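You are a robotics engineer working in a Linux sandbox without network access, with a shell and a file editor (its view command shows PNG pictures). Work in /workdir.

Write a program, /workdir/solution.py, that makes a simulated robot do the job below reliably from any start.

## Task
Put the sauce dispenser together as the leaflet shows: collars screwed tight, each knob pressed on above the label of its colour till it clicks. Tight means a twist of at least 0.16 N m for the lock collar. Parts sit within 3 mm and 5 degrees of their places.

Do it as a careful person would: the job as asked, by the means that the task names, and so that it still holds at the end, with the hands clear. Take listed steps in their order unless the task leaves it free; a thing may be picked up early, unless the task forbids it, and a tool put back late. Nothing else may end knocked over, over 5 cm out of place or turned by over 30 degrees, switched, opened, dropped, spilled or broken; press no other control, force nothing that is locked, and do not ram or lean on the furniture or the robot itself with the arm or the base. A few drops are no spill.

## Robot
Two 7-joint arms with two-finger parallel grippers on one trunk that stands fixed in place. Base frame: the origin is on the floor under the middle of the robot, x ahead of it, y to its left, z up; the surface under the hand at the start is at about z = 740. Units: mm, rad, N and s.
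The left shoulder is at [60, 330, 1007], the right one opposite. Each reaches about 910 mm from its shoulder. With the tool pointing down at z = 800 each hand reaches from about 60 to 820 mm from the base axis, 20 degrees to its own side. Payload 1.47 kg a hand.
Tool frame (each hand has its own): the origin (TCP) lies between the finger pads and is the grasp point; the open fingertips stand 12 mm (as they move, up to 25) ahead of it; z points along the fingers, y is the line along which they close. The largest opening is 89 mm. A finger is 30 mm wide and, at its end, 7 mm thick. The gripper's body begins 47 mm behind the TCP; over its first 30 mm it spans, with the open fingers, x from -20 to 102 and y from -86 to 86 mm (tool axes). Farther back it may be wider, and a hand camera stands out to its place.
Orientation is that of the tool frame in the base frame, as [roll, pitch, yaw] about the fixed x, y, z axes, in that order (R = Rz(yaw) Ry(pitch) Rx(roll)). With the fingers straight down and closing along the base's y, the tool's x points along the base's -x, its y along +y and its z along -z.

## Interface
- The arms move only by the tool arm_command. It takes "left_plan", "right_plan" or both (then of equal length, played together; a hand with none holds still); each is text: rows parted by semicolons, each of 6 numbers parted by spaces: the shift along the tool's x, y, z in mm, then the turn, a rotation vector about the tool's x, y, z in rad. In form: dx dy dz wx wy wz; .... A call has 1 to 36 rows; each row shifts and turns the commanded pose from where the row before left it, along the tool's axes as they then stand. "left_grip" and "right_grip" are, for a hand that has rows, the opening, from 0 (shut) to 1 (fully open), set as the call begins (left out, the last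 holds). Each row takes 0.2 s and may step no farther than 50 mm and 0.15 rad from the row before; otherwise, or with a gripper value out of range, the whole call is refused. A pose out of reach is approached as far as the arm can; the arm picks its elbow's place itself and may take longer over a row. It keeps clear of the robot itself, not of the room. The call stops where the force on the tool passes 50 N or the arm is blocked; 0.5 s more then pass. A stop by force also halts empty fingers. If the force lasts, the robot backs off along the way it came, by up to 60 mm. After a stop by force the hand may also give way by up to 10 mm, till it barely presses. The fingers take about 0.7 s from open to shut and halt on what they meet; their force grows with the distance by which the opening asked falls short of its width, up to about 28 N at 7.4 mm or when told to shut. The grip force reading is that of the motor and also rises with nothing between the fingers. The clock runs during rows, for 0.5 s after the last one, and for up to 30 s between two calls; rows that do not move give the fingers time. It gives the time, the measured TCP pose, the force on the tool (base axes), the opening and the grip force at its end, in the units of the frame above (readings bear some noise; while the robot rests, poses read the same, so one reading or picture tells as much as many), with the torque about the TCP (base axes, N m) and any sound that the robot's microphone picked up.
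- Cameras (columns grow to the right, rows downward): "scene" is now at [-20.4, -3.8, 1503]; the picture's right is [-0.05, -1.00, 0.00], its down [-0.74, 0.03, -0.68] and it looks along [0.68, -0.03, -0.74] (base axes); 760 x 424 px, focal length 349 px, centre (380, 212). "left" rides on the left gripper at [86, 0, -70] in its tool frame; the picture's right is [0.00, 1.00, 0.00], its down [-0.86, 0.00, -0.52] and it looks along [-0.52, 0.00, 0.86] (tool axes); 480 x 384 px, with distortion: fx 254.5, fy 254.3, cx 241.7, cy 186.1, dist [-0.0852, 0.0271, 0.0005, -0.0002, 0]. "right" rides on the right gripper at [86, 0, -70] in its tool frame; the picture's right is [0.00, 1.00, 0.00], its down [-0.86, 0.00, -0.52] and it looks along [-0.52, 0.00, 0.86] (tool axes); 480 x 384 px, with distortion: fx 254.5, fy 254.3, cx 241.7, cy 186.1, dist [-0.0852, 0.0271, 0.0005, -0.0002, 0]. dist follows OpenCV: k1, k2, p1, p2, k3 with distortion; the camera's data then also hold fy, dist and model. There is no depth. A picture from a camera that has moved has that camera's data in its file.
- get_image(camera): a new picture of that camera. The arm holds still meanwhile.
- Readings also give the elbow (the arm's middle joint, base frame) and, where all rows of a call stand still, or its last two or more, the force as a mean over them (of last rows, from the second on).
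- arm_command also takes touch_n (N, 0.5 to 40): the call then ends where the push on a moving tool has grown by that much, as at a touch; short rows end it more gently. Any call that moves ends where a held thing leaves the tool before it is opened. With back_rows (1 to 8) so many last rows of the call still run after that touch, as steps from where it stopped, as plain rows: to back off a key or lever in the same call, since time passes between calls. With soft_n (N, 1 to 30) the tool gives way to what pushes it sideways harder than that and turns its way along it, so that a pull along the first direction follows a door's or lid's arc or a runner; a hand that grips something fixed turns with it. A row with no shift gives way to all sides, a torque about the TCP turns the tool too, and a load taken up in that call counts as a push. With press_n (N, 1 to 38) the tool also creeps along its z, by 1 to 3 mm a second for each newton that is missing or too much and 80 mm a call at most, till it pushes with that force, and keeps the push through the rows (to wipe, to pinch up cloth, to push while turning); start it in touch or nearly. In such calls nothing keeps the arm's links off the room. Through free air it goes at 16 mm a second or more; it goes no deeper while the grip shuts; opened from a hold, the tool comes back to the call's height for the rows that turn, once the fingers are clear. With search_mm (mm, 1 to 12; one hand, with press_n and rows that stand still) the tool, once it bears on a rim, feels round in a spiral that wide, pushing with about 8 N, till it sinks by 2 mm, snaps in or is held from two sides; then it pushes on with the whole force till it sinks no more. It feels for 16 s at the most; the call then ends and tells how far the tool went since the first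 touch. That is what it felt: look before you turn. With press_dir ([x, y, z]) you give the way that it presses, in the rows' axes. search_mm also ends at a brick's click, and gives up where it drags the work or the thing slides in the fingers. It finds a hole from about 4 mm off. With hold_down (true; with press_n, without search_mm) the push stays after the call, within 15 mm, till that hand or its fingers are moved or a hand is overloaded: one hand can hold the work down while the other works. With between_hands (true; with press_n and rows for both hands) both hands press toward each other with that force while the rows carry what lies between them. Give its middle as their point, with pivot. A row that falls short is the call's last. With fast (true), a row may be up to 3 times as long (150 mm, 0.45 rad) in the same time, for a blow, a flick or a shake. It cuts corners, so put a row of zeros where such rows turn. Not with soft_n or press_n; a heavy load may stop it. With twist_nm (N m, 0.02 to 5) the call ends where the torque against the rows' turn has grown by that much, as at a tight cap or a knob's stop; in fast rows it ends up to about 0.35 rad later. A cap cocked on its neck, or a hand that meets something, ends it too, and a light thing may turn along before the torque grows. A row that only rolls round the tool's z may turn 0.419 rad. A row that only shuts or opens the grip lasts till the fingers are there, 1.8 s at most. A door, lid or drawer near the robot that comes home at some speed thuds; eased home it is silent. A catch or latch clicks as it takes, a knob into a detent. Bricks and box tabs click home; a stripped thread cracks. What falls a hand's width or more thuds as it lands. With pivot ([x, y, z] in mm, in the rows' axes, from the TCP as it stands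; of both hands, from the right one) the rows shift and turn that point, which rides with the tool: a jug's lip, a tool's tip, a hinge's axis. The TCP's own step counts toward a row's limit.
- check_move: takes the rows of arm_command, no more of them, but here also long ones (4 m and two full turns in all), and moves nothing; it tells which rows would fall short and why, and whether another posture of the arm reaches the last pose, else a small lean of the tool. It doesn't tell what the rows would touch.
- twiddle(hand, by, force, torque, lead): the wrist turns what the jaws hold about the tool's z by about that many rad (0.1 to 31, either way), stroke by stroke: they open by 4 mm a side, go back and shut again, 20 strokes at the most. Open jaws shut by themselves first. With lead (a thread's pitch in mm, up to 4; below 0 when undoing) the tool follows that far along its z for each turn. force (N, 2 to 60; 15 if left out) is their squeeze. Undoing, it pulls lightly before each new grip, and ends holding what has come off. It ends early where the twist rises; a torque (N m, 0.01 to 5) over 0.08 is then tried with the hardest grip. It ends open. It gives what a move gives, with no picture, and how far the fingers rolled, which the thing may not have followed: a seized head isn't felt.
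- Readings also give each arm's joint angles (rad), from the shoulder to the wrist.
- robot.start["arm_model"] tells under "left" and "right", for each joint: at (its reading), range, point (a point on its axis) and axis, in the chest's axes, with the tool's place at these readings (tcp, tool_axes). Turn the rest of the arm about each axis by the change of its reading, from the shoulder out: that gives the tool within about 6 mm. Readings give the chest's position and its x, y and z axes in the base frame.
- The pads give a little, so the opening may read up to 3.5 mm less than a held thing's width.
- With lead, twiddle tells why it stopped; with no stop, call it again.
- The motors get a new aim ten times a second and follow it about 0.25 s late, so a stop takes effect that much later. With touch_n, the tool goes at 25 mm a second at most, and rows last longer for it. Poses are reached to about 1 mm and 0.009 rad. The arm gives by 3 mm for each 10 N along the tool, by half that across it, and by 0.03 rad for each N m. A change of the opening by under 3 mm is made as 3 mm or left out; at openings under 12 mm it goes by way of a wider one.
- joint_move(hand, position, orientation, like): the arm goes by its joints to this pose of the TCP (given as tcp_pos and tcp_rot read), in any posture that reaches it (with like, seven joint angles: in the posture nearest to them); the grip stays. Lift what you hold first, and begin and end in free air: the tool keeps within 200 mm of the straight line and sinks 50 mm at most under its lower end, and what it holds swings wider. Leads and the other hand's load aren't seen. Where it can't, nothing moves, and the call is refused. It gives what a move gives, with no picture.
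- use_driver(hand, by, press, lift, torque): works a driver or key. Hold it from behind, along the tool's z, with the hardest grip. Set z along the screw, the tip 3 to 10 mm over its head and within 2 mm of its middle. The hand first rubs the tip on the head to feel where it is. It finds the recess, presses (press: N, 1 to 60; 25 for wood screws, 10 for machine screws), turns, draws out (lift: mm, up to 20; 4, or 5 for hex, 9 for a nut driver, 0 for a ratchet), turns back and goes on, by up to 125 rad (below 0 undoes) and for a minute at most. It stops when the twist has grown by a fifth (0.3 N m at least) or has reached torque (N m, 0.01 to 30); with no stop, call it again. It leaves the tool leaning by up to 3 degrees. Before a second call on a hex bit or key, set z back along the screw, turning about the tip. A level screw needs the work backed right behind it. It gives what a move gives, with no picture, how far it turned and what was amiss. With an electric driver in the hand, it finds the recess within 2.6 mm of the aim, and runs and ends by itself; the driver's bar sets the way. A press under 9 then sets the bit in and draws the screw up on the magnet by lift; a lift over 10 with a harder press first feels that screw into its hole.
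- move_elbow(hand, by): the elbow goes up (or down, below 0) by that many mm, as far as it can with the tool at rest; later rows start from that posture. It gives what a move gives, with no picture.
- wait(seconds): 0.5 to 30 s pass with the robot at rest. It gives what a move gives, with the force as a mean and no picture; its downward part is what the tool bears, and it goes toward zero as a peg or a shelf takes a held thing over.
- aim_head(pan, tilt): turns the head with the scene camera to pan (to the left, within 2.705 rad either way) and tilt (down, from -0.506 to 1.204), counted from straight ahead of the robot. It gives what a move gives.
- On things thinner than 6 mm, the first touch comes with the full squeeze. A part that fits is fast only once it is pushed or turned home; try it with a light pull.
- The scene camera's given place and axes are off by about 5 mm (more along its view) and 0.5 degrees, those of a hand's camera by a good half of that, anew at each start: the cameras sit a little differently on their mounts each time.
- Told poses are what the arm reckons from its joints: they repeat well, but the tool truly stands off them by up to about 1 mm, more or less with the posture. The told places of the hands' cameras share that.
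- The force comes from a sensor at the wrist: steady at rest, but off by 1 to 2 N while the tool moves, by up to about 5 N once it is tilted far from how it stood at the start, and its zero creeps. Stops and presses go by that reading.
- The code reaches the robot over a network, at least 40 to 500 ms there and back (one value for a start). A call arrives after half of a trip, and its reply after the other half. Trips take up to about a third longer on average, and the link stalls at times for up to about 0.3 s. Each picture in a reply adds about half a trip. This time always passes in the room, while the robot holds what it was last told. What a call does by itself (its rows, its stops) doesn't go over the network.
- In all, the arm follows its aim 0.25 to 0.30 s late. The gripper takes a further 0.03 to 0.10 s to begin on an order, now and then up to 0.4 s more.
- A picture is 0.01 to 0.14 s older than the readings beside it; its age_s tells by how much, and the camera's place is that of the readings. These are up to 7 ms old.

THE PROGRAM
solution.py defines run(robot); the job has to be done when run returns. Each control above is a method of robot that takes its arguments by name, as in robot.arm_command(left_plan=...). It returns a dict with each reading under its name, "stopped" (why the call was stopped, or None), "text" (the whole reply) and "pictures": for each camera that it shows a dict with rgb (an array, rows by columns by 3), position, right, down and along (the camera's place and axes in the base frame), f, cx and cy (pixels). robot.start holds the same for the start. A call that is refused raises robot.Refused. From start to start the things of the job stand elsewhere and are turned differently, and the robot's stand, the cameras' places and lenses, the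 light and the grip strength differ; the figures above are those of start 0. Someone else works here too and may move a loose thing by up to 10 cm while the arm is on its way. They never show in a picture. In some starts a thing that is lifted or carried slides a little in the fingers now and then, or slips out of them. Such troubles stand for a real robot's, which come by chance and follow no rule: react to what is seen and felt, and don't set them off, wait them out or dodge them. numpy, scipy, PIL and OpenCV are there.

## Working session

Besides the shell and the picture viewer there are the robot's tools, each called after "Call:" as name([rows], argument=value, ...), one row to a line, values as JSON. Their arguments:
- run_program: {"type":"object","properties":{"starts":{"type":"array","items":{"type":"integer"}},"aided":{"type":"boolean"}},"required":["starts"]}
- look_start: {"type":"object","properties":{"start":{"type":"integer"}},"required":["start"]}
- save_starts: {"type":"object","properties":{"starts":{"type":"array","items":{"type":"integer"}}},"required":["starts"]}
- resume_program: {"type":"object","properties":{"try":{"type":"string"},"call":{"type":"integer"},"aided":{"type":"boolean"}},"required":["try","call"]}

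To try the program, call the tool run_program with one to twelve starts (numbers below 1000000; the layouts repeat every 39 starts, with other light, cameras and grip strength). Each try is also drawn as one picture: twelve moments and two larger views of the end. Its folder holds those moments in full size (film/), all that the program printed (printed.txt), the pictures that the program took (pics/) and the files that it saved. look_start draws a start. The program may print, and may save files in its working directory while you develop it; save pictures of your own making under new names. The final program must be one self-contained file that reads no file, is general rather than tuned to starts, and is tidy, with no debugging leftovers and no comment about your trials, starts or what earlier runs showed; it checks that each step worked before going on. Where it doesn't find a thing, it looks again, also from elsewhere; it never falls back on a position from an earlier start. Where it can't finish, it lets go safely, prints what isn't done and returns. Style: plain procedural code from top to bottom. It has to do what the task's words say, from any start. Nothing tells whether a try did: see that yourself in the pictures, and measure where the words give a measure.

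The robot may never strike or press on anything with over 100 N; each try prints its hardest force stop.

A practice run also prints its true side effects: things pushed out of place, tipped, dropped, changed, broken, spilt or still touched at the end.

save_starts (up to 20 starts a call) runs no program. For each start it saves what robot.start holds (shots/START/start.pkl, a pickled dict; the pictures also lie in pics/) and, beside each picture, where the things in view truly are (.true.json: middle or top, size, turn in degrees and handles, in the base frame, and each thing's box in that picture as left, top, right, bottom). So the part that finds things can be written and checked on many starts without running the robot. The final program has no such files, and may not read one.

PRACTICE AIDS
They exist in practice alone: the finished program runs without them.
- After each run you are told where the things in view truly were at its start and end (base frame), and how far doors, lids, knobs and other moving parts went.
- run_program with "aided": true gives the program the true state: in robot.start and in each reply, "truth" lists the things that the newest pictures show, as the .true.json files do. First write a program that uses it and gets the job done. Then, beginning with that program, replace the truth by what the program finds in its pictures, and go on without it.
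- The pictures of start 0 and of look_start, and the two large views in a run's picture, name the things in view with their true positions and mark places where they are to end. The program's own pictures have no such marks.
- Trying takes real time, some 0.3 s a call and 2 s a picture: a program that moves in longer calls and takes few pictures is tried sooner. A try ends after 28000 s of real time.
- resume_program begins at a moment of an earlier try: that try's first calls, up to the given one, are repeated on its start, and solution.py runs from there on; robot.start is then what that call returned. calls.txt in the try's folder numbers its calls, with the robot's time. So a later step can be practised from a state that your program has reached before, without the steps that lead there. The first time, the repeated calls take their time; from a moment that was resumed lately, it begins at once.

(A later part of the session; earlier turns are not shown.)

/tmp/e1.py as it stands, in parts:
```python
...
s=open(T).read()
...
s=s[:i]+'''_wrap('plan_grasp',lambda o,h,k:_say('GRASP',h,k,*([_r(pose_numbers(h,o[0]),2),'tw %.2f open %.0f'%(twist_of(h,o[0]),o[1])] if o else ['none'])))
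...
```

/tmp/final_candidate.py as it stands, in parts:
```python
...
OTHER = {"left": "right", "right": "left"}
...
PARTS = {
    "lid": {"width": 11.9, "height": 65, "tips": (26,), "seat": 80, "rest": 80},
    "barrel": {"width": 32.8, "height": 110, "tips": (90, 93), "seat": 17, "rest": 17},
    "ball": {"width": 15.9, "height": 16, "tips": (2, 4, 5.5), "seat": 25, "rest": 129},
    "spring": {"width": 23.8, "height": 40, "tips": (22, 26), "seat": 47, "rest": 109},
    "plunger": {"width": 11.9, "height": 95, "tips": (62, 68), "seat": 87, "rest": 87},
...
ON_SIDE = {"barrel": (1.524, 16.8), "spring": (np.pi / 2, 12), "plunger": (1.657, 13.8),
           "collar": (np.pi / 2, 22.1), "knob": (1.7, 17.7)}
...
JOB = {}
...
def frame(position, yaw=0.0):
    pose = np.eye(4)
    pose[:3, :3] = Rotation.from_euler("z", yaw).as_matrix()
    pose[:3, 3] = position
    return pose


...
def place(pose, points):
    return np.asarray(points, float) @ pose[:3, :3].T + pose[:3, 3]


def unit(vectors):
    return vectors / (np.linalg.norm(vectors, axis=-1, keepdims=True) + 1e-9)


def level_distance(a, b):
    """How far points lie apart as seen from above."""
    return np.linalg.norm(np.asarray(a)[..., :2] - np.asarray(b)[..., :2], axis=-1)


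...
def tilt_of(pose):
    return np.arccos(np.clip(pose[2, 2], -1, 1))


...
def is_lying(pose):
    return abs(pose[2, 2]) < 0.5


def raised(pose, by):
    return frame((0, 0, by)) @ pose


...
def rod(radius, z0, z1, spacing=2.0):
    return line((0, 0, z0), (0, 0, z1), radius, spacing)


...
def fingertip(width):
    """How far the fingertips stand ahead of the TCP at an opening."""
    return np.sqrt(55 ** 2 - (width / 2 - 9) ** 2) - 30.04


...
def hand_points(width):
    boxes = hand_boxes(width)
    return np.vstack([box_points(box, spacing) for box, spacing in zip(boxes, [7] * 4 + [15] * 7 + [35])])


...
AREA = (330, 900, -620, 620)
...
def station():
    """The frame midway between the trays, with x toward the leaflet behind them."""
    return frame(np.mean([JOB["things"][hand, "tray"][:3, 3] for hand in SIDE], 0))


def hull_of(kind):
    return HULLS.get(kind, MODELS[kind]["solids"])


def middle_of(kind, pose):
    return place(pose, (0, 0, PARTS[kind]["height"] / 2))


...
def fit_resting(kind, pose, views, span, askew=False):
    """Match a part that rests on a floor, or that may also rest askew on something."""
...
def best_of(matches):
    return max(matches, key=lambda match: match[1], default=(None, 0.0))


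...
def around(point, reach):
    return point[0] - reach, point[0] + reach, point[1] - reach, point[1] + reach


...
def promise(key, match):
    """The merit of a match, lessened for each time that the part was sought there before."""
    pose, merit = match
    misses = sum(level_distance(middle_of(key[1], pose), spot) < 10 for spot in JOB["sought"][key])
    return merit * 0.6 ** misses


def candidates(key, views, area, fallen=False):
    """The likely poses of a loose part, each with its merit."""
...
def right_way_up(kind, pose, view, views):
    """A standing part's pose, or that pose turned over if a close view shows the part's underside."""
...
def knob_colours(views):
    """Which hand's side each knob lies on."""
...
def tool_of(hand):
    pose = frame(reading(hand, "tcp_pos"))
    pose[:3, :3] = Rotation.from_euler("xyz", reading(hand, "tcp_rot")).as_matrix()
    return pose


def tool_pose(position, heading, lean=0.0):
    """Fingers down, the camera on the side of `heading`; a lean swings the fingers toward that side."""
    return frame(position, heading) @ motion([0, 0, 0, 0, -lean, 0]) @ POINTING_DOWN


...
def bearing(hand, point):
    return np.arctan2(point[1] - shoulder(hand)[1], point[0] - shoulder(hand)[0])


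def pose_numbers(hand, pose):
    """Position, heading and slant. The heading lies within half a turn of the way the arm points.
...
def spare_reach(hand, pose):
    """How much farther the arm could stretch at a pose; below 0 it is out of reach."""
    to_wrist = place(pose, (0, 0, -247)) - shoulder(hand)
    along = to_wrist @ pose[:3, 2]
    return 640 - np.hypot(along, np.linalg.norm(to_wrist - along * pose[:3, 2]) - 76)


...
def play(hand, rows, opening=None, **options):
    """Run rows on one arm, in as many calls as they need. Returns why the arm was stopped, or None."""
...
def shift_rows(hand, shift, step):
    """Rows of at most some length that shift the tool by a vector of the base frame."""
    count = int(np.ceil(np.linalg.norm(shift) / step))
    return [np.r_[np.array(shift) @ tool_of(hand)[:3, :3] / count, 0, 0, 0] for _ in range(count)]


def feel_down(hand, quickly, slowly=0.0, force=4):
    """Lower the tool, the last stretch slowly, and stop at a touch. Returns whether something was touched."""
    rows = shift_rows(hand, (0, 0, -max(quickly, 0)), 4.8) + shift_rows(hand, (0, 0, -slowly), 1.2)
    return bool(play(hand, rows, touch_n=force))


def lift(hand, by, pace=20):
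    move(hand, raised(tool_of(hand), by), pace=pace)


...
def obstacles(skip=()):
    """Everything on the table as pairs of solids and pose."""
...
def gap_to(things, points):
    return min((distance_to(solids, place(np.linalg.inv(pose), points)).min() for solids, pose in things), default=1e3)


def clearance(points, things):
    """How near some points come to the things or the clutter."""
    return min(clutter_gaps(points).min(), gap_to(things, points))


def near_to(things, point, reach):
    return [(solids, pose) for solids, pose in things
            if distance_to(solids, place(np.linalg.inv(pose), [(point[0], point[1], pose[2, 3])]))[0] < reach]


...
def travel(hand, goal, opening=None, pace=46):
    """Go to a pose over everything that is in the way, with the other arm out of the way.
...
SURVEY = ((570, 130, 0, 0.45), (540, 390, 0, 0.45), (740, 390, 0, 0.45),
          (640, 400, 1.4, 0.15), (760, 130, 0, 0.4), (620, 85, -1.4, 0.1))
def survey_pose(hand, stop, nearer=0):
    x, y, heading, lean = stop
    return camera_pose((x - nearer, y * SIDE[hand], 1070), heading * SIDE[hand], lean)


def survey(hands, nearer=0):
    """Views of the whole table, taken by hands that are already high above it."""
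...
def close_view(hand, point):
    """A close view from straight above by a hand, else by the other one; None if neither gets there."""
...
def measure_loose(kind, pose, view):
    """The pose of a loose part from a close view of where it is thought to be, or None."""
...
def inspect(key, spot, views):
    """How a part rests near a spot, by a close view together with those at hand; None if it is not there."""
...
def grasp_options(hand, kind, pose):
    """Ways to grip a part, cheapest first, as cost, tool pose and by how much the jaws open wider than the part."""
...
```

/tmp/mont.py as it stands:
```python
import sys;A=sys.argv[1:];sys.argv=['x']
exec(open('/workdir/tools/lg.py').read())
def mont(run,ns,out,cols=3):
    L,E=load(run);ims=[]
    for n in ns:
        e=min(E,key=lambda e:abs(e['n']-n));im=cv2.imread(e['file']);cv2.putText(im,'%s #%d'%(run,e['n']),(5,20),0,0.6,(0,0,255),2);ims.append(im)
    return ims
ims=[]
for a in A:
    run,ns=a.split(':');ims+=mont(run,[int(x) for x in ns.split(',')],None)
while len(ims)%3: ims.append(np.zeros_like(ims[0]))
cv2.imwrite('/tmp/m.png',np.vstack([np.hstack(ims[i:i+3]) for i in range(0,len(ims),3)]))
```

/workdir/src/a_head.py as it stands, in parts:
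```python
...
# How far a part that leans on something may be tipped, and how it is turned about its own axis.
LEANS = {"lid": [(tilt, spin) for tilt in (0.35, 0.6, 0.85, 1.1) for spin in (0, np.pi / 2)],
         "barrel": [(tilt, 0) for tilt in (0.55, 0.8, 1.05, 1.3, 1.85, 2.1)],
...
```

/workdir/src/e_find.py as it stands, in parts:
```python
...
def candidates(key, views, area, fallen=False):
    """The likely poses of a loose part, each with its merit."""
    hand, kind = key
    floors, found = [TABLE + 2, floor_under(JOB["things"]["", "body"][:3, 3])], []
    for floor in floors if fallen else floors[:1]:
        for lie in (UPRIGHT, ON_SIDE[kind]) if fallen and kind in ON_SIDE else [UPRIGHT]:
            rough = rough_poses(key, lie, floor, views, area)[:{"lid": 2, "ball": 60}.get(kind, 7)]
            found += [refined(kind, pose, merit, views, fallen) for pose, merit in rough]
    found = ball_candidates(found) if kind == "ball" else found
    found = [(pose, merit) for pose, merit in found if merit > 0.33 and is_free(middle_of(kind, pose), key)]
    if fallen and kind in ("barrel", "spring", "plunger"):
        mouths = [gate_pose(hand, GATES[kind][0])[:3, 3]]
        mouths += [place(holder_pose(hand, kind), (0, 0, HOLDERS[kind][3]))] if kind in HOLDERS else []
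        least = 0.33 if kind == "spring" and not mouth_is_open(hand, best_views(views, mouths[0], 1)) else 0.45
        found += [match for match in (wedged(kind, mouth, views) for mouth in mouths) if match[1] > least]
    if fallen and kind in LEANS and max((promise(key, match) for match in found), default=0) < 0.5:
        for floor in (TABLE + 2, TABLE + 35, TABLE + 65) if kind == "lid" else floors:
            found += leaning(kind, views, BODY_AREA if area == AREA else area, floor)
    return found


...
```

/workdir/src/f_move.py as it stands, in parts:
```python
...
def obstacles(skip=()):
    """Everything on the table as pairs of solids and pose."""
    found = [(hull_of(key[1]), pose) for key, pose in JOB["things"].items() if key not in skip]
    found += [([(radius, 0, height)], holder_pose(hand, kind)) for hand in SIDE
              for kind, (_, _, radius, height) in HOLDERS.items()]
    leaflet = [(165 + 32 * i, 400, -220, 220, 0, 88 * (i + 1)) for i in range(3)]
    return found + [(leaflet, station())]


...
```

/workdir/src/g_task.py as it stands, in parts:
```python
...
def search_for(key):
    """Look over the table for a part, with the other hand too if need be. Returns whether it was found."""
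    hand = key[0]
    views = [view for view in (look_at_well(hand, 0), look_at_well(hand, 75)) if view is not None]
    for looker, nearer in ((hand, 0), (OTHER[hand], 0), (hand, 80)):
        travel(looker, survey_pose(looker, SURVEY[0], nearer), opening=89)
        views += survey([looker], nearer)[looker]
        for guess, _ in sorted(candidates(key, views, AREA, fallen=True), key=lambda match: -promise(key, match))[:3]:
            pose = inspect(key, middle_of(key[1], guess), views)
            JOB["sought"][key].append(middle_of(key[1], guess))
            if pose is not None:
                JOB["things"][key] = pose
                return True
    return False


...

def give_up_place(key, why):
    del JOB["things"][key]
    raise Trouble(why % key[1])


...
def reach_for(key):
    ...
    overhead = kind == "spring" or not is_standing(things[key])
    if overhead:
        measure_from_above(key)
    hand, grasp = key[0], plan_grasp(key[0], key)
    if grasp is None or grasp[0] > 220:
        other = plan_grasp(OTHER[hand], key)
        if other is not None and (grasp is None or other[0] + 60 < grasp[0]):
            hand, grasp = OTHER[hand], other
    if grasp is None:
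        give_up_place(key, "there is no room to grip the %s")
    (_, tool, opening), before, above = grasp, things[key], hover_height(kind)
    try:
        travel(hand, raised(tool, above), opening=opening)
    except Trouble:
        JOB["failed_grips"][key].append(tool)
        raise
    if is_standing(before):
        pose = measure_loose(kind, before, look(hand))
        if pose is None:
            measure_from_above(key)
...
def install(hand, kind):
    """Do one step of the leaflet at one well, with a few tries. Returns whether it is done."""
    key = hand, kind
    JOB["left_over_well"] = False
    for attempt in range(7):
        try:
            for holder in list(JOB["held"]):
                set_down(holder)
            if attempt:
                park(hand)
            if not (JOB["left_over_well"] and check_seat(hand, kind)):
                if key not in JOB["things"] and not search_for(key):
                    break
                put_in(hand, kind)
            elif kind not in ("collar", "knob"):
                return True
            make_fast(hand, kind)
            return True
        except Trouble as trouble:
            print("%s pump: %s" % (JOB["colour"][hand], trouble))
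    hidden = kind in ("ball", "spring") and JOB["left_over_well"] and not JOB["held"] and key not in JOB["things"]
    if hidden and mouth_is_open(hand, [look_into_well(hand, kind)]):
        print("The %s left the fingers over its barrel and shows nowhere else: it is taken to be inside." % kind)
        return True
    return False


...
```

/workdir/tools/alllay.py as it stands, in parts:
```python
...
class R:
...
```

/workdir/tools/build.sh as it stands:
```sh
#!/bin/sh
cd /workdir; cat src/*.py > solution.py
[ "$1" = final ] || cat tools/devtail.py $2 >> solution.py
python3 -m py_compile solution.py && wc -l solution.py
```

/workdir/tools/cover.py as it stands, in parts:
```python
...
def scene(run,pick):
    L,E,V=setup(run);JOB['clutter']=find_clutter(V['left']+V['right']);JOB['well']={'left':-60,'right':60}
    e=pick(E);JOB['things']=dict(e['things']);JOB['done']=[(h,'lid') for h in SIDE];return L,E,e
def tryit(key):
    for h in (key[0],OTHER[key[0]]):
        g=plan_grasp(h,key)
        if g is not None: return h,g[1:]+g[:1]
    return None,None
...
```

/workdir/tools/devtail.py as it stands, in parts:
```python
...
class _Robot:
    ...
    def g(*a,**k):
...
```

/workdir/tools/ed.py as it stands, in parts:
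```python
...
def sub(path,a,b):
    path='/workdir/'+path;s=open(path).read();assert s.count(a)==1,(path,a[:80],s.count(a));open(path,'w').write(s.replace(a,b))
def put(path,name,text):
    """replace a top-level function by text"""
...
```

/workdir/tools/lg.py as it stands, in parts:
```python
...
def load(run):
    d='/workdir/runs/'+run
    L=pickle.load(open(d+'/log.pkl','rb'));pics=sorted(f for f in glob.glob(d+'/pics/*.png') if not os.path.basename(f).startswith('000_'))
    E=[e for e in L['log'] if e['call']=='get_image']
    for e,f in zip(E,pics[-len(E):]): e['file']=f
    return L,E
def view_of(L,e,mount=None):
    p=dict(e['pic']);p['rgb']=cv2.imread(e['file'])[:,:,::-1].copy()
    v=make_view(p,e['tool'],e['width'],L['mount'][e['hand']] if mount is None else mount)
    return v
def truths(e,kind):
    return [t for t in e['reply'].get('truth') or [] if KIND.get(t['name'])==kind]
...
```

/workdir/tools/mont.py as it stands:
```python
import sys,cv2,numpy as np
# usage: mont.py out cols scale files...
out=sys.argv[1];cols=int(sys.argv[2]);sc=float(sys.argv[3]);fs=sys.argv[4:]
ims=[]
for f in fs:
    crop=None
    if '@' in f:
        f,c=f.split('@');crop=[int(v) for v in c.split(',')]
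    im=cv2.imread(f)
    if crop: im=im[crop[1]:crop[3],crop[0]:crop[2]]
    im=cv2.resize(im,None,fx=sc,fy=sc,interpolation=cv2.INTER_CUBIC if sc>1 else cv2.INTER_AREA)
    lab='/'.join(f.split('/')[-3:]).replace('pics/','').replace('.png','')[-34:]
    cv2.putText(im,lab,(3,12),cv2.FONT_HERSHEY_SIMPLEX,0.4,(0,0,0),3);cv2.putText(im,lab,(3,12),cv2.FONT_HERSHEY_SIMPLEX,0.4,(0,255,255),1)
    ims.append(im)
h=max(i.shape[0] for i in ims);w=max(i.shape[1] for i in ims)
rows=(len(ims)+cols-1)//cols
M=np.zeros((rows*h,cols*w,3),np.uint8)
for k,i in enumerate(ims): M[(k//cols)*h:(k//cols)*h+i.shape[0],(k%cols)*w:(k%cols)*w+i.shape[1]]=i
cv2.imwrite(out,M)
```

View /tmp/m.png

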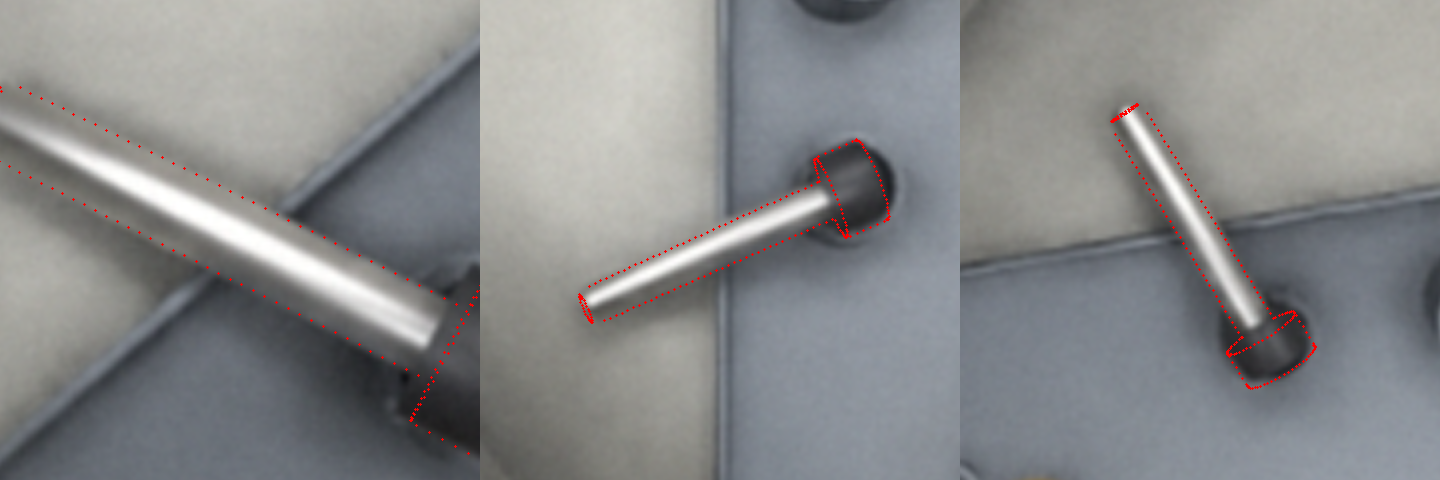

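```bash
cd /workdir; cat > /tmp/t4.py <<'EOF'
import sys;PART=int(sys.argv[1]);sys.argv=['x'];exec(open('tools/cover.py').read().split("if __name__=='__main__':\n    if")[0])
import re
def main():
    runs=[os.path.basename(d) for d in sorted(glob.glob('runs/0[23]*_start*')) if int(os.path.basename(d)[:3])>=28 and os.path.exists(d+'/log.txt')]
    for run in runs[PART::2]:
        lines=open('runs/%s/log.txt'%run).read().split('\n');seen=[]
        for l in lines:
            m=re.search(r"#(\d+)   inspect \('(\w+)', '(\w+)'\) \[(.*)\] False",l)
            if not m or m[3]=='ball': continue
            n=int(m[1]);key=(m[2],m[3]);kind=m[3];spot=np.array(eval(m[4]))
            if any(np.linalg.norm(spot-s)<5 for s in seen): continue
            seen.append(spot)
            try: L,E,e=scene(run,lambda E:[e for e in E if e['n']==n][0])
            except IndexError: continue
            JOB['colour']=knob_colours([view_of(L,x) for x in E[:12]]) if kind=='knob' else {'left':'red','right':'yellow'};JOB['sought']={key:[]}
            if kind=='lid': JOB['done']=[]
            views=[]
            for x in [x for x in E if x['n']<n][::-1]:
                names=[s[0] for s in x['stage']]
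                if 'search_for' not in names: break
                if 'inspect' not in names: views.append(view_of(L,x))
            view=view_of(L,e)
            found=[f for f in candidates(key,views,around(spot,110),True) if level_distance(middle_of(kind,f[0]),spot)<25]
            if not found: print(run,n,key,'no guess',flush=True);continue
            p,mer=best_of(found);T=[t for x in E if x['n']>=n-12 and x['n']<=n for t in truths(x,kind)]
            d=min([np.linalg.norm(np.array(t['centre'])-middle_of(kind,p)) for t in T],default=999)
            ok=measure_loose(kind,p,view) is not None
            print(run,n,key,'tilt %.0f merit %.2f  true-dist %.0f  close q %.2f'%(np.degrees(tilt_of(p)),mer,d,fit_resting(kind,p,[view],10)[1]),ok,flush=True)
main()
EOF
(timeout 560 python3 /tmp/t4.py 0 > /tmp/t4a.txt 2>&1 &); timeout 560 python3 /tmp/t4.py 1 > /tmp/t4b.txt 2>&1; sleep 5; cat /tmp/t4a.txt /tmp/t4b.txt; grep -h "loose plunger" runs/0{28,29,30,31,32}_*/log.txt | grep -v none | awk '{for(i=1;i<=NF;i++) if($i=="q") q=$(i+1); if($NF ~ /^0.0\//) print q}' | sort -n | head -20 | tr '\n' ' '
```

```text
029_start119 203 ('left', 'barrel') no guess
029_start119 444 ('right', 'plunger') no guess
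029_start119 478 ('right', 'plunger') tilt 121 merit 0.36  true-dist 227  close q 0.24 False
029_start119 543 ('right', 'plunger') tilt 101 merit 0.36  true-dist 171  close q 0.23 False
029_start119 546 ('right', 'plunger') tilt 32 merit 0.39  true-dist 21  close q 0.23 False
030_start200 106 ('right', 'lid') tilt 0 merit 0.61  true-dist 999  close q 0.19 False
030_start200 149 ('right', 'lid') tilt 3 merit 0.42  true-dist 999  close q 0.40 False
031_start134 77 ('left', 'lid') tilt 48 merit 0.50  true-dist 49  close q 0.45 False
031_start134 98 ('left', 'lid') tilt 67 merit 0.45  true-dist 153  close q 0.29 False
029_start128 423 ('left', 'plunger') tilt 95 merit 0.41  true-dist 53  close q 0.08 False
029_start128 478 ('left', 'plunger') tilt 95 merit 0.38  true-dist 61  close q 0.08 False
031_start135 441 ('right', 'collar') tilt 0 merit 0.72  true-dist 2  close q 0.02 False
032_start151 169 ('left', 'barrel') tilt 50 merit 0.46  true-dist 63  close q 0.13 False
032_start151 172 ('left', 'barrel') tilt 87 merit 0.36  true-dist 127  close q 0.11 False
032_start153 322 ('right', 'plunger') tilt 73 merit 0.41  true-dist 246  close q 0.08 False
032_start153 353 ('right', 'plunger') tilt 70 merit 0.47  true-dist 126  close q 0.30 True
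032_start153 356 ('right', 'plunger') tilt 47 merit 0.37  true-dist 202  close q 0.06 False
032_start153 359 ('right', 'plunger') no guess
032_start153 412 ('right', 'plunger') tilt 75 merit 0.41  true-dist 247  close q 0.07 False
032_start155 379 ('right', 'plunger') tilt 24 merit 0.61  true-dist 2  close q 0.59 True
032_start157 412 ('right', 'plunger') no guess
032_start157 415 ('right', 'plunger') tilt 0 merit 0.37  true-dist 182  close q 0.34 True
0.33 0.46 0.47 0.49 0.50 0.50 0.52 0.52 0.52 0.52 0.53 0.53 0.55 0.55 0.55 0.55 0.55 0.55 0.56 0.56 
```

```bash
cd /workdir; cp -r src /tmp/src_before_033; cat tools/ed.py; cat > /tmp/e1.py <<'EOF'
exec(open('/workdir/tools/ed.py').read())
put(G,'inspect','''def inspect(key, guess, views):
    """How a part rests near a guessed pose, by a close view together with those at hand; None if it is not there."""
    kind, spot = key[1], middle_of(key[1], guess)
    view = close_view(key[0], spot)
    found = [] if view is None else candidates(key, views + [view], around(spot, 110), fallen=True)
    found = [match for match in found if level_distance(middle_of(kind, match[0]), spot) < 25]
    if not found and kind == "ball":
        return None
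    pose = measure_loose(kind, best_of(found)[0] if found else guess, view)
    return None if pose is None else right_way_up(kind, pose, view, views + [view])
''')
sub(G,'''    for looker, nearer in ((hand, 0), (OTHER[hand], 0), (hand, 80)):
        travel(looker, survey_pose(looker, SURVEY[0], nearer), opening=89)
        views += survey([looker], nearer)[looker]
        for guess, _ in sorted(candidates(key, views, AREA, fallen=True), key=lambda match: -promise(key, match))[:3]:
            pose = inspect(key, middle_of(key[1], guess), views)
''','''    for looker, nearer in ((hand, 0), (OTHER[hand], 0), (hand, 100), (OTHER[hand], 100)):
        travel(looker, survey_pose(looker, SURVEY[0], nearer), opening=89)
        views += survey([looker], nearer)[looker]
        found = candidates(key, views, (AREA[0] - nearer,) + AREA[1:], fallen=True)
        for guess, _ in sorted(found, key=lambda match: -promise(key, match))[:3]:
            pose = inspect(key, guess, views)
''')
sub(E,"BODY_AREA if area == AREA else area","BODY_AREA if area[1:] == AREA[1:] else area")
sub(A,"for spin in (0, np.pi / 2)],","for spin in np.arange(4) * np.pi / 4],")
sub(G,"for attempt in range(7):","for attempt in range(10):")
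EOF
python3 /tmp/e1.py; tools/build.sh final; grep -n "inspect\|SEARCHED\|DROP\|TROUBLE" runs/031_start135/log.txt | tail; python3 /tmp/mont.py 031_start135:441 032_start151:191,193,195,197,203
```

```text
import re
def sub(path,a,b):
    path='/workdir/'+path;s=open(path).read();assert s.count(a)==1,(path,a[:80],s.count(a));open(path,'w').write(s.replace(a,b))
def put(path,name,text):
    """replace a top-level function by text"""
    path='/workdir/'+path;s=open(path).read()
    m=re.search(r'^def %s\(.*?(?=^\S|\Z)'%name,s,re.S|re.M) if 0 else None
    i=s.index('def %s('%name) if s.startswith('def %s('%name) else s.index('\ndef %s('%name)+1
    m=re.search(r'\n\n\n(?=\S)|\n*\Z',s[i:]);j=i+m.start()
    text=text.strip('\n')
    s=s[:i]+text+s[j:] if text else s[:i]+s[j:].lstrip('\n')
    open(path,'w').write(s.rstrip('\n')+'\n')
A,B,C,D,E,F,G=['src/'+n+'.py' for n in('a_head','b_geom','c_models','d_see','e_find','f_move','g_task')]
2071 solution.py
64: 290.0 #187 DROP left barrel 0.88 [593.3, -48.7, 863.7]
65: 292.3 #189 TROUBLE in ('insert', 'left', 'barrel') the barrel slipped out of the fingers
69: 348.1 #217   inspect ('left', 'barrel') [594.0, -102.4, 860.7] True
70: 348.1 #217 SEARCHED ('left', 'barrel') True [594.5, -103.2, 859.4] err [0.5, -0.2, 0.4] yaw 13.6 tilt 93.9/94
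172: 656.7 #409 DROP right collar 0.07 [619.0, -450.7, 795.9]
173: 659.0 #411 TROUBLE in ('insert', 'right', 'collar') the collar slipped out of the fingers
176: 717.4 #441   inspect ('right', 'collar') [622.3, -450.8, 753.7] False
178: 757.8 #462   inspect ('right', 'collar') [622.3, -450.8, 753.7] False
180: 796.5 #479   inspect ('right', 'collar') [686.9, -447.7, 752.4] True
181: 796.5 #479 SEARCHED ('right', 'collar') True [686.5, -447.7, 752.7] err [-0.5, -0.7, 0.7] yaw 0.0 tilt 0.0/0
```

View /tmp/m.png

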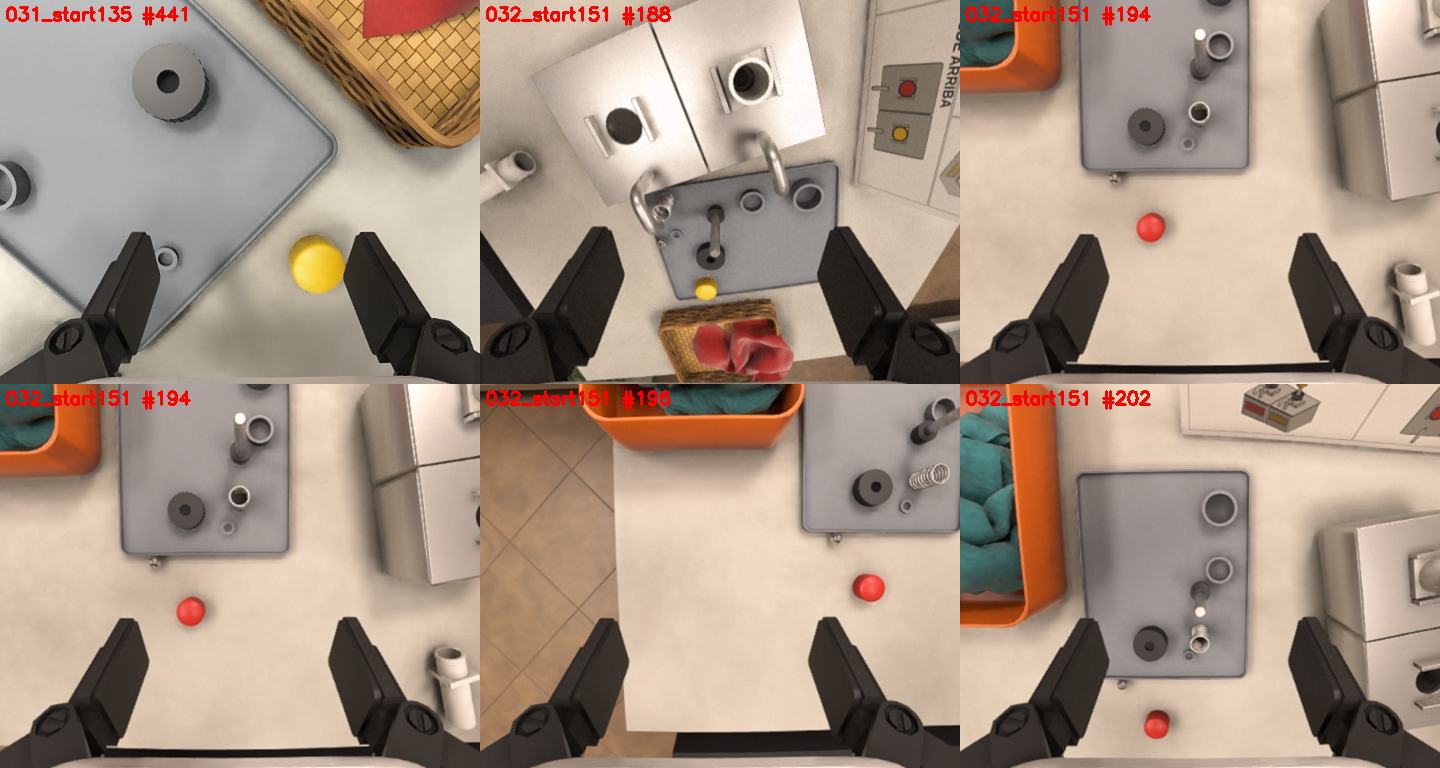

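```bash
cd /workdir; cat > /tmp/t5.py <<'EOF'
import sys;sys.argv=['x'];exec(open('tools/cover.py').read().split("if __name__=='__main__':\n    if")[0])
def main():
  for run,key,n0,n,area in (('032_start151',('left','barrel'),144,204,(230,)+AREA[1:]),('032_start152',('right','lid'),83,107,AREA),('032_start152',('right','lid'),83,130,AREA),('031_start134',('left','lid'),50,76,AREA)):
    L,E,e=scene(run,lambda E:[e for e in E if e['n']<=n][-1])
    JOB['colour']={'left':'red','right':'yellow'};JOB['sought']={key:[]};kind=key[1]
    if kind=='lid': JOB['done']=[('left','lid')] if run.endswith('152') else []
    V=[x for x in E if n0<x['n']<=n and x['stage'][-1][0] in('search_for','look_at_well')]
    views=[view_of(L,x) for x in V];t=time.time()
    print(run,len(views),{(tuple(t['centre']),t.get('tilt'),t.get('yaw')) for x in V for t in truths(x,kind)})
    found=sorted(candidates(key,views,area,True),key=lambda m:-m[1])[:4]
    for p,m in found: print('  ',middle_of(kind,p),place(p,(0,-14,32.5)) if kind=='lid' else '','tilt %.0f %.2f'%(np.degrees(tilt_of(p)),m))
    print('%.0f s'%(time.time()-t))
    if found:
        JOB['things'][key]=found[0][0];JOB['failed_grips']={key:[]};h,g=tryit(key);print('   grasp',h,g and (pose_numbers(h,g[0]),g[1:]))
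main()
EOF
python3 /tmp/t5.py
```

```text
032_start151 20 {((640.0, -102.0, 812.0), 0, -80.0), ((296.0, -168.0, 759.0), 87, -73.0)}
   [ 297.02 -166.41  760.25]  tilt 87 0.51
26 s
   grasp left (array([ 272.6 , -173.92,  772.28,    0.3 ,   -0.15,    0.48]), (49.8, np.float64(43.124595511694885)))
032_start152 8 {((668.0, 110.0, 854.0), 0, -180.0), ((543.0, 117.0, 845.0), 51, -170.0)}
   [540.26 104.07 854.14] [543.58 115.85 847.33] tilt 52 0.67
   [540.26 104.07 854.14] [543.58 115.85 847.33] tilt 52 0.67
   [605.57 204.22 791.14] [591.62 203.16 791.54] tilt 64 0.45
   [648.39 267.8  776.44] [634.39 267.82 776.44] tilt 0 0.34
128 s
   grasp None None
032_start152 14 {((668.0, 110.0, 854.0), 0, -180.0), ((543.0, 117.0, 845.0), 51, -170.0), ((515.0, 108.0, 852.0), 57, -148.0)}
152 s
031_start134 8 {((553.0, 50.0, 774.0), 134, 76.0), ((661.0, -378.0, 777.0), 0, -90.0)}
   [ 613.99 -204.44  835.28] [ 604.19 -199.93  844.2 ] tilt 63 0.65
   [ 602.12 -192.87  858.08] [ 591.64 -188.68  866.37] tilt 63 0.63
   [ 621.71 -204.74  834.66] [ 631.7  -200.29  843.4 ] tilt 63 0.61
   [ 601.5  -186.95  869.83] [ 591.59 -191.44  861.02] tilt 63 0.61
131 s
   grasp right (array([ 566.9 , -196.91,  885.38,   -1.01,    0.65,   -0.4 ]), (28.9, np.float64(57.574894582498615)))
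```

```bash
cd /workdir; sed -n 76,90p runs/032_start146/log.txt | cut -c1-200; grep -n "DROP\|TROUBLE\|SEARCHED\|GRASP\|SETDOWN" runs/032_start153/log.txt | sed -n 10,24p | cut -c1-200; python3 /tmp/mont.py 032_start146:201,185,188 032_start153:418,420,326
```

```text
 238.2 #164   check_seat left ball True
 238.2 #164 DONE left ball
 243.3 #167 GRASP right ('right', 'ball') [586.0, -398.0, 770.95, 1.13, 0.0, 0.0] tw 1.26 open 33 cost 2
 247.5 #170   loose ball q 0.42 [587.6, -398.1, 751.9] err [-0.4, -1.1, -0.1] yaw 0.0 tilt 0.0/0
 251.0 #172   feel free z 770.3 F [-0.1, -0.1, 0.0] T [0.0, -0.02, -0.01] w 32.7
 257.1 #175 DROP right ball 0.77 [636.9, -213.0, 904.9]
 257.1 #176 HEARD thud
 259.2 #177 TROUBLE in ('insert', 'right', 'ball') the ball slipped out of the fingers
 295.4 #202   loose ball q 0.34 [821.8, -182.0, 748.0] err [-4.2, 1.0, 0.0] yaw 0.0 tilt 0.0/78
 295.4 #202   inspect ('right', 'ball') [826.0, -182.0, 748.0] True
 295.4 #202 SEARCHED ('right', 'ball') True [821.8, -182.0, 748.0] err [-4.2, 1.0, 0.0] yaw 0.0 tilt 0.0/78
 295.4 #202 GRASP right ('right', 'ball') none
 295.4 #202 GRASP left ('right', 'ball') none
 295.4 #202 TROUBLE in ('pick_up',) there is no room to grip the ball
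 331.7 #227   loose ball q 0.58 [565.2, 94.8, 754.2] err [24.2, 213.8, -18.8] yaw 0.0 tilt 0.0/2
101: 305.4 #215 GRASP left ('left', 'spring') [517.75, 160.37, 787.21, -1.07, -0.0, 0.0] tw -0.72 open 41 cost 1
113: 331.5 #234 GRASP left ('left', 'plunger') [685.5, 204.55, 831.77, -0.2, 0.0, -0.0] tw 0.00 open 29 cost 0
126: 367.7 #259 GRASP right ('right', 'plunger') [685.96, -164.5, 831.37, 0.26, -0.0, -0.0] tw -0.00 open 29 cost 0
129: 380.7 #267 DROP right plunger 0.67 [615.1, -96.6, 888.8]
131: 383.2 #269 TROUBLE in ('insert', 'right', 'plunger') the plunger slipped out of the fingers
134: 447.8 #294 SEARCHED ('right', 'plunger') True [546.7, -92.9, 749.9] err [-0.3, 0.1, -0.1] yaw 0.0 tilt 94.9/95
136: 460.8 #297 GRASP right ('right', 'plunger') none
137: 460.8 #297 GRASP left ('right', 'plunger') none
138: 460.8 #297 TROUBLE in ('pick_up',) there is no room to grip the plunger
142: 553.9 #325 SEARCHED ('right', 'plunger') True [547.0, -92.7, 749.8] err [-0.0, 0.3, -0.2] yaw 0.0 tilt 94.9/95
144: 568.7 #328 GRASP right ('right', 'plunger') none
145: 568.7 #328 GRASP left ('right', 'plunger') none
146: 568.7 #328 TROUBLE in ('pick_up',) there is no room to grip the plunger
154: 778.8 #384 SEARCHED ('right', 'plunger') True [547.5, -92.7, 750.0] err [0.5, 0.3, -0.0] yaw 0.0 tilt 94.9/95
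156: 794.7 #387 GRASP right ('right', 'plunger') none
```

View /tmp/m.png

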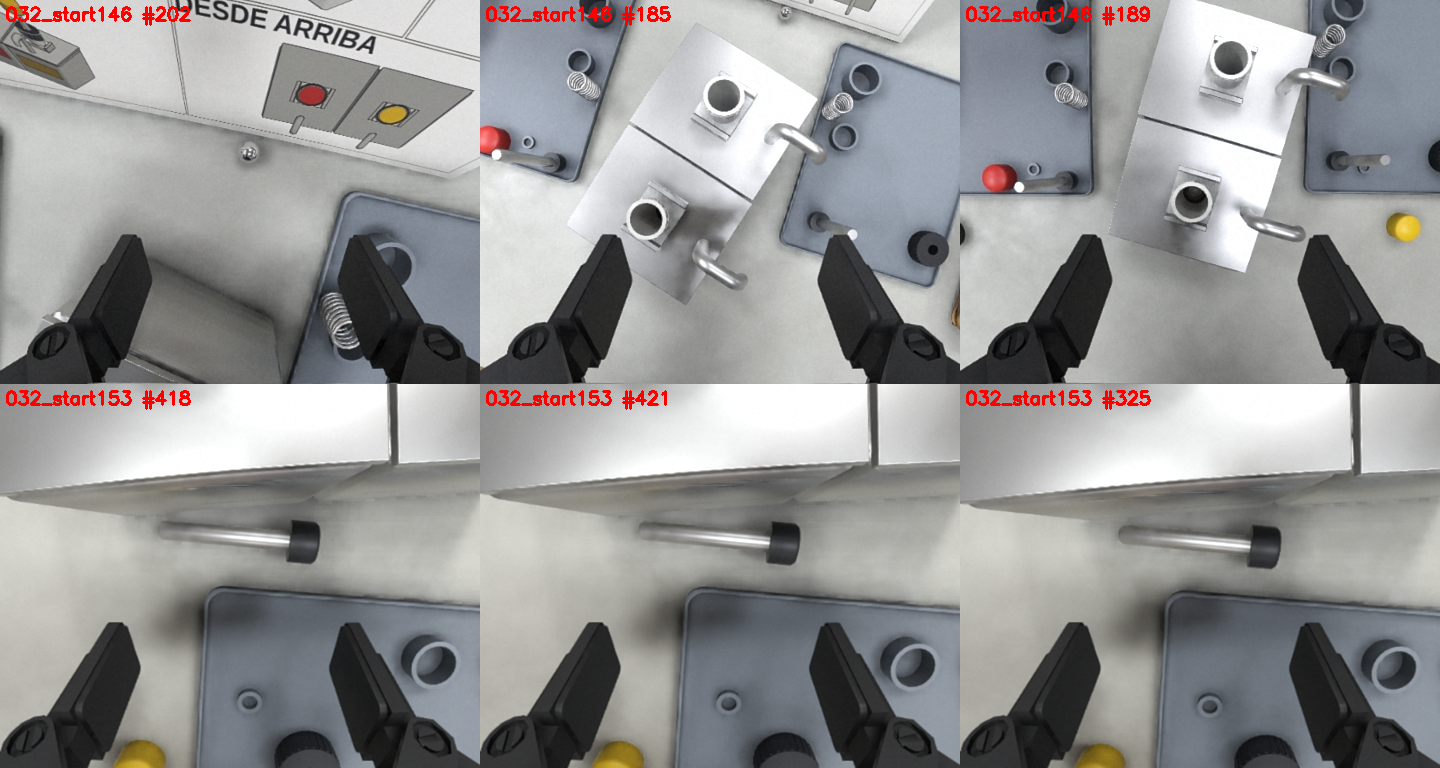

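```bash
cd /workdir; cat > /tmp/t6.py <<'EOF'
import sys;sys.argv=['x'];exec(open('tools/cover.py').read().split("if __name__=='__main__':\n    if")[0])
def main():
    key=('right','ball');L,E,e=scene('032_start146',lambda E:[e for e in E if e['n']<=202][-1])
    JOB['failed_grips']={key:[]};pose=JOB['things'][key]=frame((822,-182,740))
    print('station',station()[:3,3],'body',JOB['things']['','body'][:3,3])
    O=grasp_options('right','ball',pose);print(len(O))
    things=obstacles(skip=[key]);R=[]
    for c,tool,sp in O:
        P=place(tool,hand_points(15.9+sp));g=[gap_to([t],P) for t in things];i=int(np.argmin(g))
        R.append((g[i],i,len(things),P[:,2].min(),pose_numbers('right',tool),spare_reach('right',raised(tool,40))))
    for r in sorted(R,key=lambda r:-r[0])[:8]: print(r)
    print([k for k in JOB['things'] if k!=key])
    print(tryit(key))
    print([t for t in e['reply']['truth'] if 'leaf' in t['name']])
main()
EOF
python3 /tmp/t6.py; grep -n CHECK runs/032_start146/log.txt | head
```

```text
station [ 671.49 -122.9   740.  ] body [ 596.56 -134.17  739.01]
708
(np.float64(-2.1782707127060803), 0, 23, np.float64(734.0362258823676), array([ 805.47, -182.2 ,  763.25,    0.01,    0.01,   -0.55]), np.float64(70.98087883688186))
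(np.float64(-2.1782707127060803), 0, 23, np.float64(733.696415649491), array([ 805.47, -182.2 ,  763.25,    0.01,    0.01,   -0.55]), np.float64(70.98087883688186))
(np.float64(-2.178270945193958), 0, 23, np.float64(732.5362258823676), array([ 805.47, -182.2 ,  761.75,    0.01,    0.01,   -0.55]), np.float64(70.89559102099201))
(np.float64(-2.178270945193958), 0, 23, np.float64(732.196415649491), array([ 805.47, -182.2 ,  761.75,    0.01,    0.01,   -0.55]), np.float64(70.89559102099201))
(np.float64(-2.178271255177833), 0, 23, np.float64(730.5362258823676), array([ 805.47, -182.2 ,  759.75,    0.01,    0.01,   -0.55]), np.float64(70.7757600798277))
(np.float64(-2.178271255177833), 0, 23, np.float64(730.196415649491), array([ 805.47, -182.2 ,  759.75,    0.01,    0.01,   -0.55]), np.float64(70.7757600798277))
(np.float64(-3.2525679058903734), 22, 23, np.float64(730.5362258823675), array([ 805.7 , -179.23,  759.75,   -0.17,   -0.09,   -0.54]), np.float64(64.0409504607693))
(np.float64(-3.2525679058903734), 22, 23, np.float64(732.5362258823675), array([ 805.7 , -179.23,  761.75,   -0.17,   -0.09,   -0.54]), np.float64(64.14684134304662))
[('', 'body'), ('left', 'tray'), ('right', 'tray'), ('left', 'knob'), ('right', 'knob'), ('left', 'collar'), ('right', 'collar'), ('left', 'spring'), ('right', 'spring'), ('left', 'plunger'), ('right', 'plunger'), ('left', 'lid'), ('right', 'lid'), ('right', 'barrel'), ('left', 'barrel'), ('left', 'ball')]
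(None, None)
[{'name': 'leaflet', 'centre': [937.0, -135.0, 873.0], 'size': [420.0, 193.0, 265.0], 'yaw': -90.0, 'tilt': 0, 'foot_top_z': [740.0, 1005.0]}]
```

```bash
cd /workdir; python3 - <<'EOF'
import pickle,glob,numpy as np
rows=set()
for f in sorted(glob.glob('runs/03[12]_*/log.pkl'))+sorted(glob.glob('runs/029_*/log.pkl')):
    L=pickle.load(open(f,'rb'));E=[e for e in L['log'] if e['call']=='get_image']
    lf=[t for e in E for t in e['reply'].get('truth') or [] if t['name']=='leaflet']
    th=E[-1]['things']
    if lf and ('left','tray') in th:
        st=(th['left','tray'][:3,3]+th['right','tray'][:3,3])/2;t=lf[0]
        rows.add((round(t['centre'][0]-t['size'][1]/2-st[0]),round(t['centre'][1]-st[1]),tuple(t['size']),t['yaw']))
for r in sorted(rows): print(r)
EOF
```

```text
(158, -13, (420.0, 193.0, 265.0), -90.0)
(159, 88, (420.0, 193.0, 265.0), -91.0)
(160, 8, (420.0, 193.0, 265.0), -90.0)
(160, 28, (420.0, 193.0, 265.0), -91.0)
(162, -11, (420.0, 193.0, 265.0), -92.0)
(163, 45, (420.0, 193.0, 265.0), -89.0)
(164, 16, (420.0, 193.0, 265.0), -91.0)
(164, 46, (420.0, 193.0, 265.0), -91.0)
(165, -30, (420.0, 193.0, 265.0), -89.0)
(165, 8, (420.0, 193.0, 265.0), -92.0)
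(165, 13, (420.0, 193.0, 265.0), -90.0)
(166, -40, (420.0, 193.0, 265.0), -91.0)
(166, -18, (420.0, 193.0, 265.0), -90.0)
(166, 5, (420.0, 193.0, 265.0), -90.0)
(166, 14, (420.0, 193.0, 265.0), -90.0)
(166, 45, (420.0, 193.0, 265.0), -91.0)
(167, -15, (420.0, 193.0, 265.0), -90.0)
(167, -2, (420.0, 193.0, 265.0), -90.0)
(167, -1, (420.0, 193.0, 265.0), -90.0)
(167, 0, (420.0, 193.0, 265.0), -89.0)
(168, -16, (420.0, 193.0, 265.0), -91.0)
(168, -1, (420.0, 193.0, 265.0), -89.0)
(168, 13, (420.0, 193.0, 265.0), -89.0)
(168, 43, (420.0, 193.0, 265.0), -88.0)
(169, -12, (420.0, 193.0, 265.0), -90.0)
(169, -1, (420.0, 193.0, 265.0), -90.0)
(169, 0, (420.0, 193.0, 265.0), -90.0)
(169, 1, (420.0, 193.0, 265.0), -90.0)
(169, 3, (420.0, 193.0, 265.0), -90.0)
(169, 5, (420.0, 193.0, 265.0), -90.0)
(169, 40, (420.0, 193.0, 265.0), -88.0)
(170, -1, (420.0, 193.0, 265.0), -91.0)
(171, -7, (420.0, 193.0, 265.0), -91.0)
(172, 15, (420.0, 193.0, 265.0), -93.0)
```

View /workdir/start0/pics/000_scene.png

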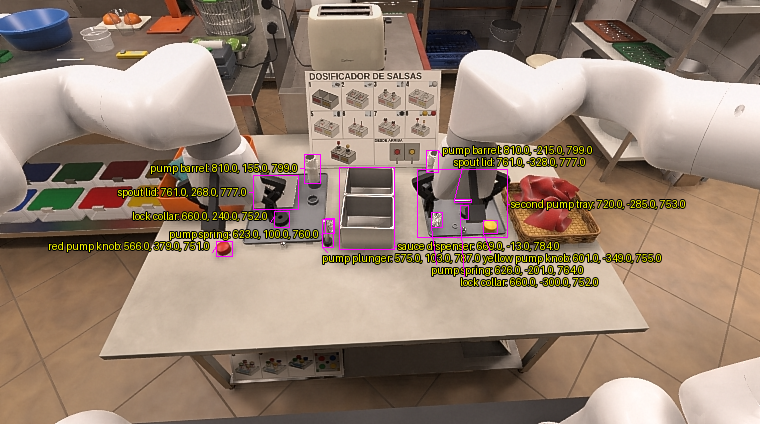

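```bash
cd /workdir; cat > /tmp/e2.py <<'EOF'
exec(open('/workdir/tools/ed.py').read())
sub(F,"[(165 + 32 * i, 400, -220, 220, 0, 88 * (i + 1)) for i in range(3)]","[(165 + 8 * i, 400, -220, 220, 0, 22 * (i + 1)) for i in range(12)]")
sub(G,'''def give_up_place(key, why):''','''def plan_drag(key):
    """A pose of the shut fingertips on a lying part, and the clear shift along its axis to the most room; or None."""
    hand, kind = key
    pose, (radius, low, high) = JOB["things"][key], hull_of(kind)[0]
    top, way = place(pose, (0, 0, (low + high) / 2)) + (0, 0, radius), unit(pose[:3, 2] * (1, 1, 0))
    things, core = near_to(obstacles(skip=[key]), top, 400), place(pose, rod(0, 0, PARTS[kind]["height"], 8)[:, :3])
    tips, ranked = hand_points(0), []
    for length in np.outer((40, 70, 100, 130, 160), (1, -1)).ravel():
        path = np.linspace(0, length, 9)[:, None, None] * way
        if clearance(np.vstack(core + path), things) < min(clearance(core, things) - 1, radius):
            continue
        room = min(clearance(core + path[-1] + (0, 0, 40), things), 70)
        for heading in bearing(hand, top) + np.arange(-7, 8) * 0.35:
            for lean in (0, 0.2, 0.4):
                tool = tool_pose(top, heading, lean) @ frame((15 * (lean > 0), 0, -fingertip(0)))
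                reach = min(spare_reach(hand, frame(shift + (0, 0, 30)) @ tool) for shift in path[[0, -1], 0])
                if reach > 6 and clearance(np.vstack(place(tool, tips) + path), things) > 3:
                    ranked.append((0.1 * abs(length) + 20 * lean - room, tool, length * way))
    return min(ranked, key=lambda option: option[0])[1:] if ranked else None


def drag_out(key):
    """Draw a part that lies where no grip fits out into the open, under light pressure of the shut fingertips."""
    hand, drag = key[0], plan_drag(key)
    if drag is not None:
        tool, shift = drag
        travel(hand, raised(tool, 30), opening=0)
        if feel_down(hand, 20, 14, force=3) and abs(tool_of(hand)[2, 3] - tool[2, 3]) < 6:
            play(hand, shift_rows(hand, shift, 5), press_n=3, press_dir=(-tool_of(hand)[2, :3]).tolist())
        lift(hand, 30)


def give_up_place(key, why):''')
sub(G,'''    if grasp is None:
        give_up_place(key, "there is no room to grip the %s")''','''    if grasp is None:
        if kind in ON_SIDE and is_lying(things[key]):
            drag_out(key)
        give_up_place(key, "there is no room to grip the %s")''')
EOF
python3 /tmp/e2.py; tools/build.sh final; python3 /tmp/t6.py | tail -2 | cut -c1-600; grep -n "no room to grip" runs/0*_start{75,119}/log.txt | head -4; cat > /tmp/t7.py <<'EOF'
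import sys;sys.argv=['x'];exec(open('tools/cover.py').read().split("if __name__=='__main__':\n    if")[0])
import re
def main():
  for run in [os.path.basename(os.path.dirname(f)) for f in sorted(glob.glob('runs/0[23]*/log.txt')) if 'no room to grip the' in open(f).read()]:
    m=re.search(r'#(\d+) TROUBLE.*no room to grip the (\w+)',open('runs/%s/log.txt'%run).read());n=int(m[1])
    L,E,e=scene(run,lambda E:[e for e in E if e['n']<=n][-1]);key=e['stage'][0][1:]
    if key not in JOB['things'] or key[1] not in ON_SIDE or not is_lying(JOB['things'][key]): continue
    JOB['failed_grips']={key:[]};pose=JOB['things'][key];t=time.time();h,g=tryit(key)
    print(run,key,middle_of(key[1],pose),'axis',pose[:3,2],'grip now:',h,flush=True)
    if h: continue
    t=time.time();d=plan_drag(key);print('   drag',d and (pose_numbers(key[0],d[0]),d[1]),'%.0f s'%(time.time()-t))
    if d:
        JOB['things'][key]=frame(d[1])@pose;JOB['failed_grips']={key:[]};h,g=tryit(key);print('   then',h,g and g[1:])
main()
EOF
python3 /tmp/t7.py
```

```text
2105 solution.py
(None, None)
[{'name': 'leaflet', 'centre': [937.0, -135.0, 873.0], 'size': [420.0, 193.0, 265.0], 'yaw': -90.0, 'tilt': 0, 'foot_top_z': [740.0, 1005.0]}]
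runs/027_start75/log.txt:158: 628.2 #333 TROUBLE in ('pick_up',) there is no room to grip the plunger
runs/027_start75/log.txt:167: 780.0 #367 TROUBLE in ('pick_up',) there is no room to grip the plunger
runs/027_start75/log.txt:175: 902.2 #398 TROUBLE in ('pick_up',) there is no room to grip the plunger
runs/027_start75/log.txt:183:1004.7 #429 TROUBLE in ('pick_up',) there is no room to grip the plunger
026_start64 ('right', 'barrel') [724.83   5.41 758.99] axis [0.44 0.89 0.05] grip now: left
026_start65 ('left', 'barrel') [633.4    8.15 768.28] axis [-0.95 -0.31  0.11] grip now: left
026_start66 ('left', 'plunger') [610.42 159.36 749.69] axis [-1.    0.   -0.09] grip now: None
   drag None 2 s
026_start68 ('left', 'barrel') [797.19  93.64 765.54] axis [0.03 1.   0.05] grip now: left
027_start75 ('right', 'plunger') [ 536.35 -104.49  749.69] axis [-0.99 -0.12 -0.09] grip now: None
   drag (array([576.87, -99.37, 790.18,  -1.68,  -0.  ,   0.  ]), array([-158.74,  -20.04,   -0.  ])) 3 s
   then right (28.9, np.float64(45.26481397831441))
029_start119 ('right', 'plunger') [ 643.2  -120.61  749.45] axis [-0.45 -0.89 -0.09] grip now: None
   drag (array([671.61, -83.83, 792.45,   0.04,   0.01,  -0.2 ]), array([45.36, 89.12,  0.  ])) 1 s
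   then right (20.9, np.float64(133.64079476100022))
029_start128 ('left', 'plunger') [605.31 121.08 753.73] axis [-0.85 -0.53  0.06] grip now: None
   drag None 0 s
032_start153 ('right', 'plunger') [546.71 -92.91 749.94] axis [-1.    0.01 -0.09] grip now: None
   drag (array([587.55, -93.15, 790.44,  -1.33,   0.  ,   0.  ]), array([130.  ,  -0.78,   0.  ])) 1 s
   then right (20.9, np.float64(176.0251792275882))
```

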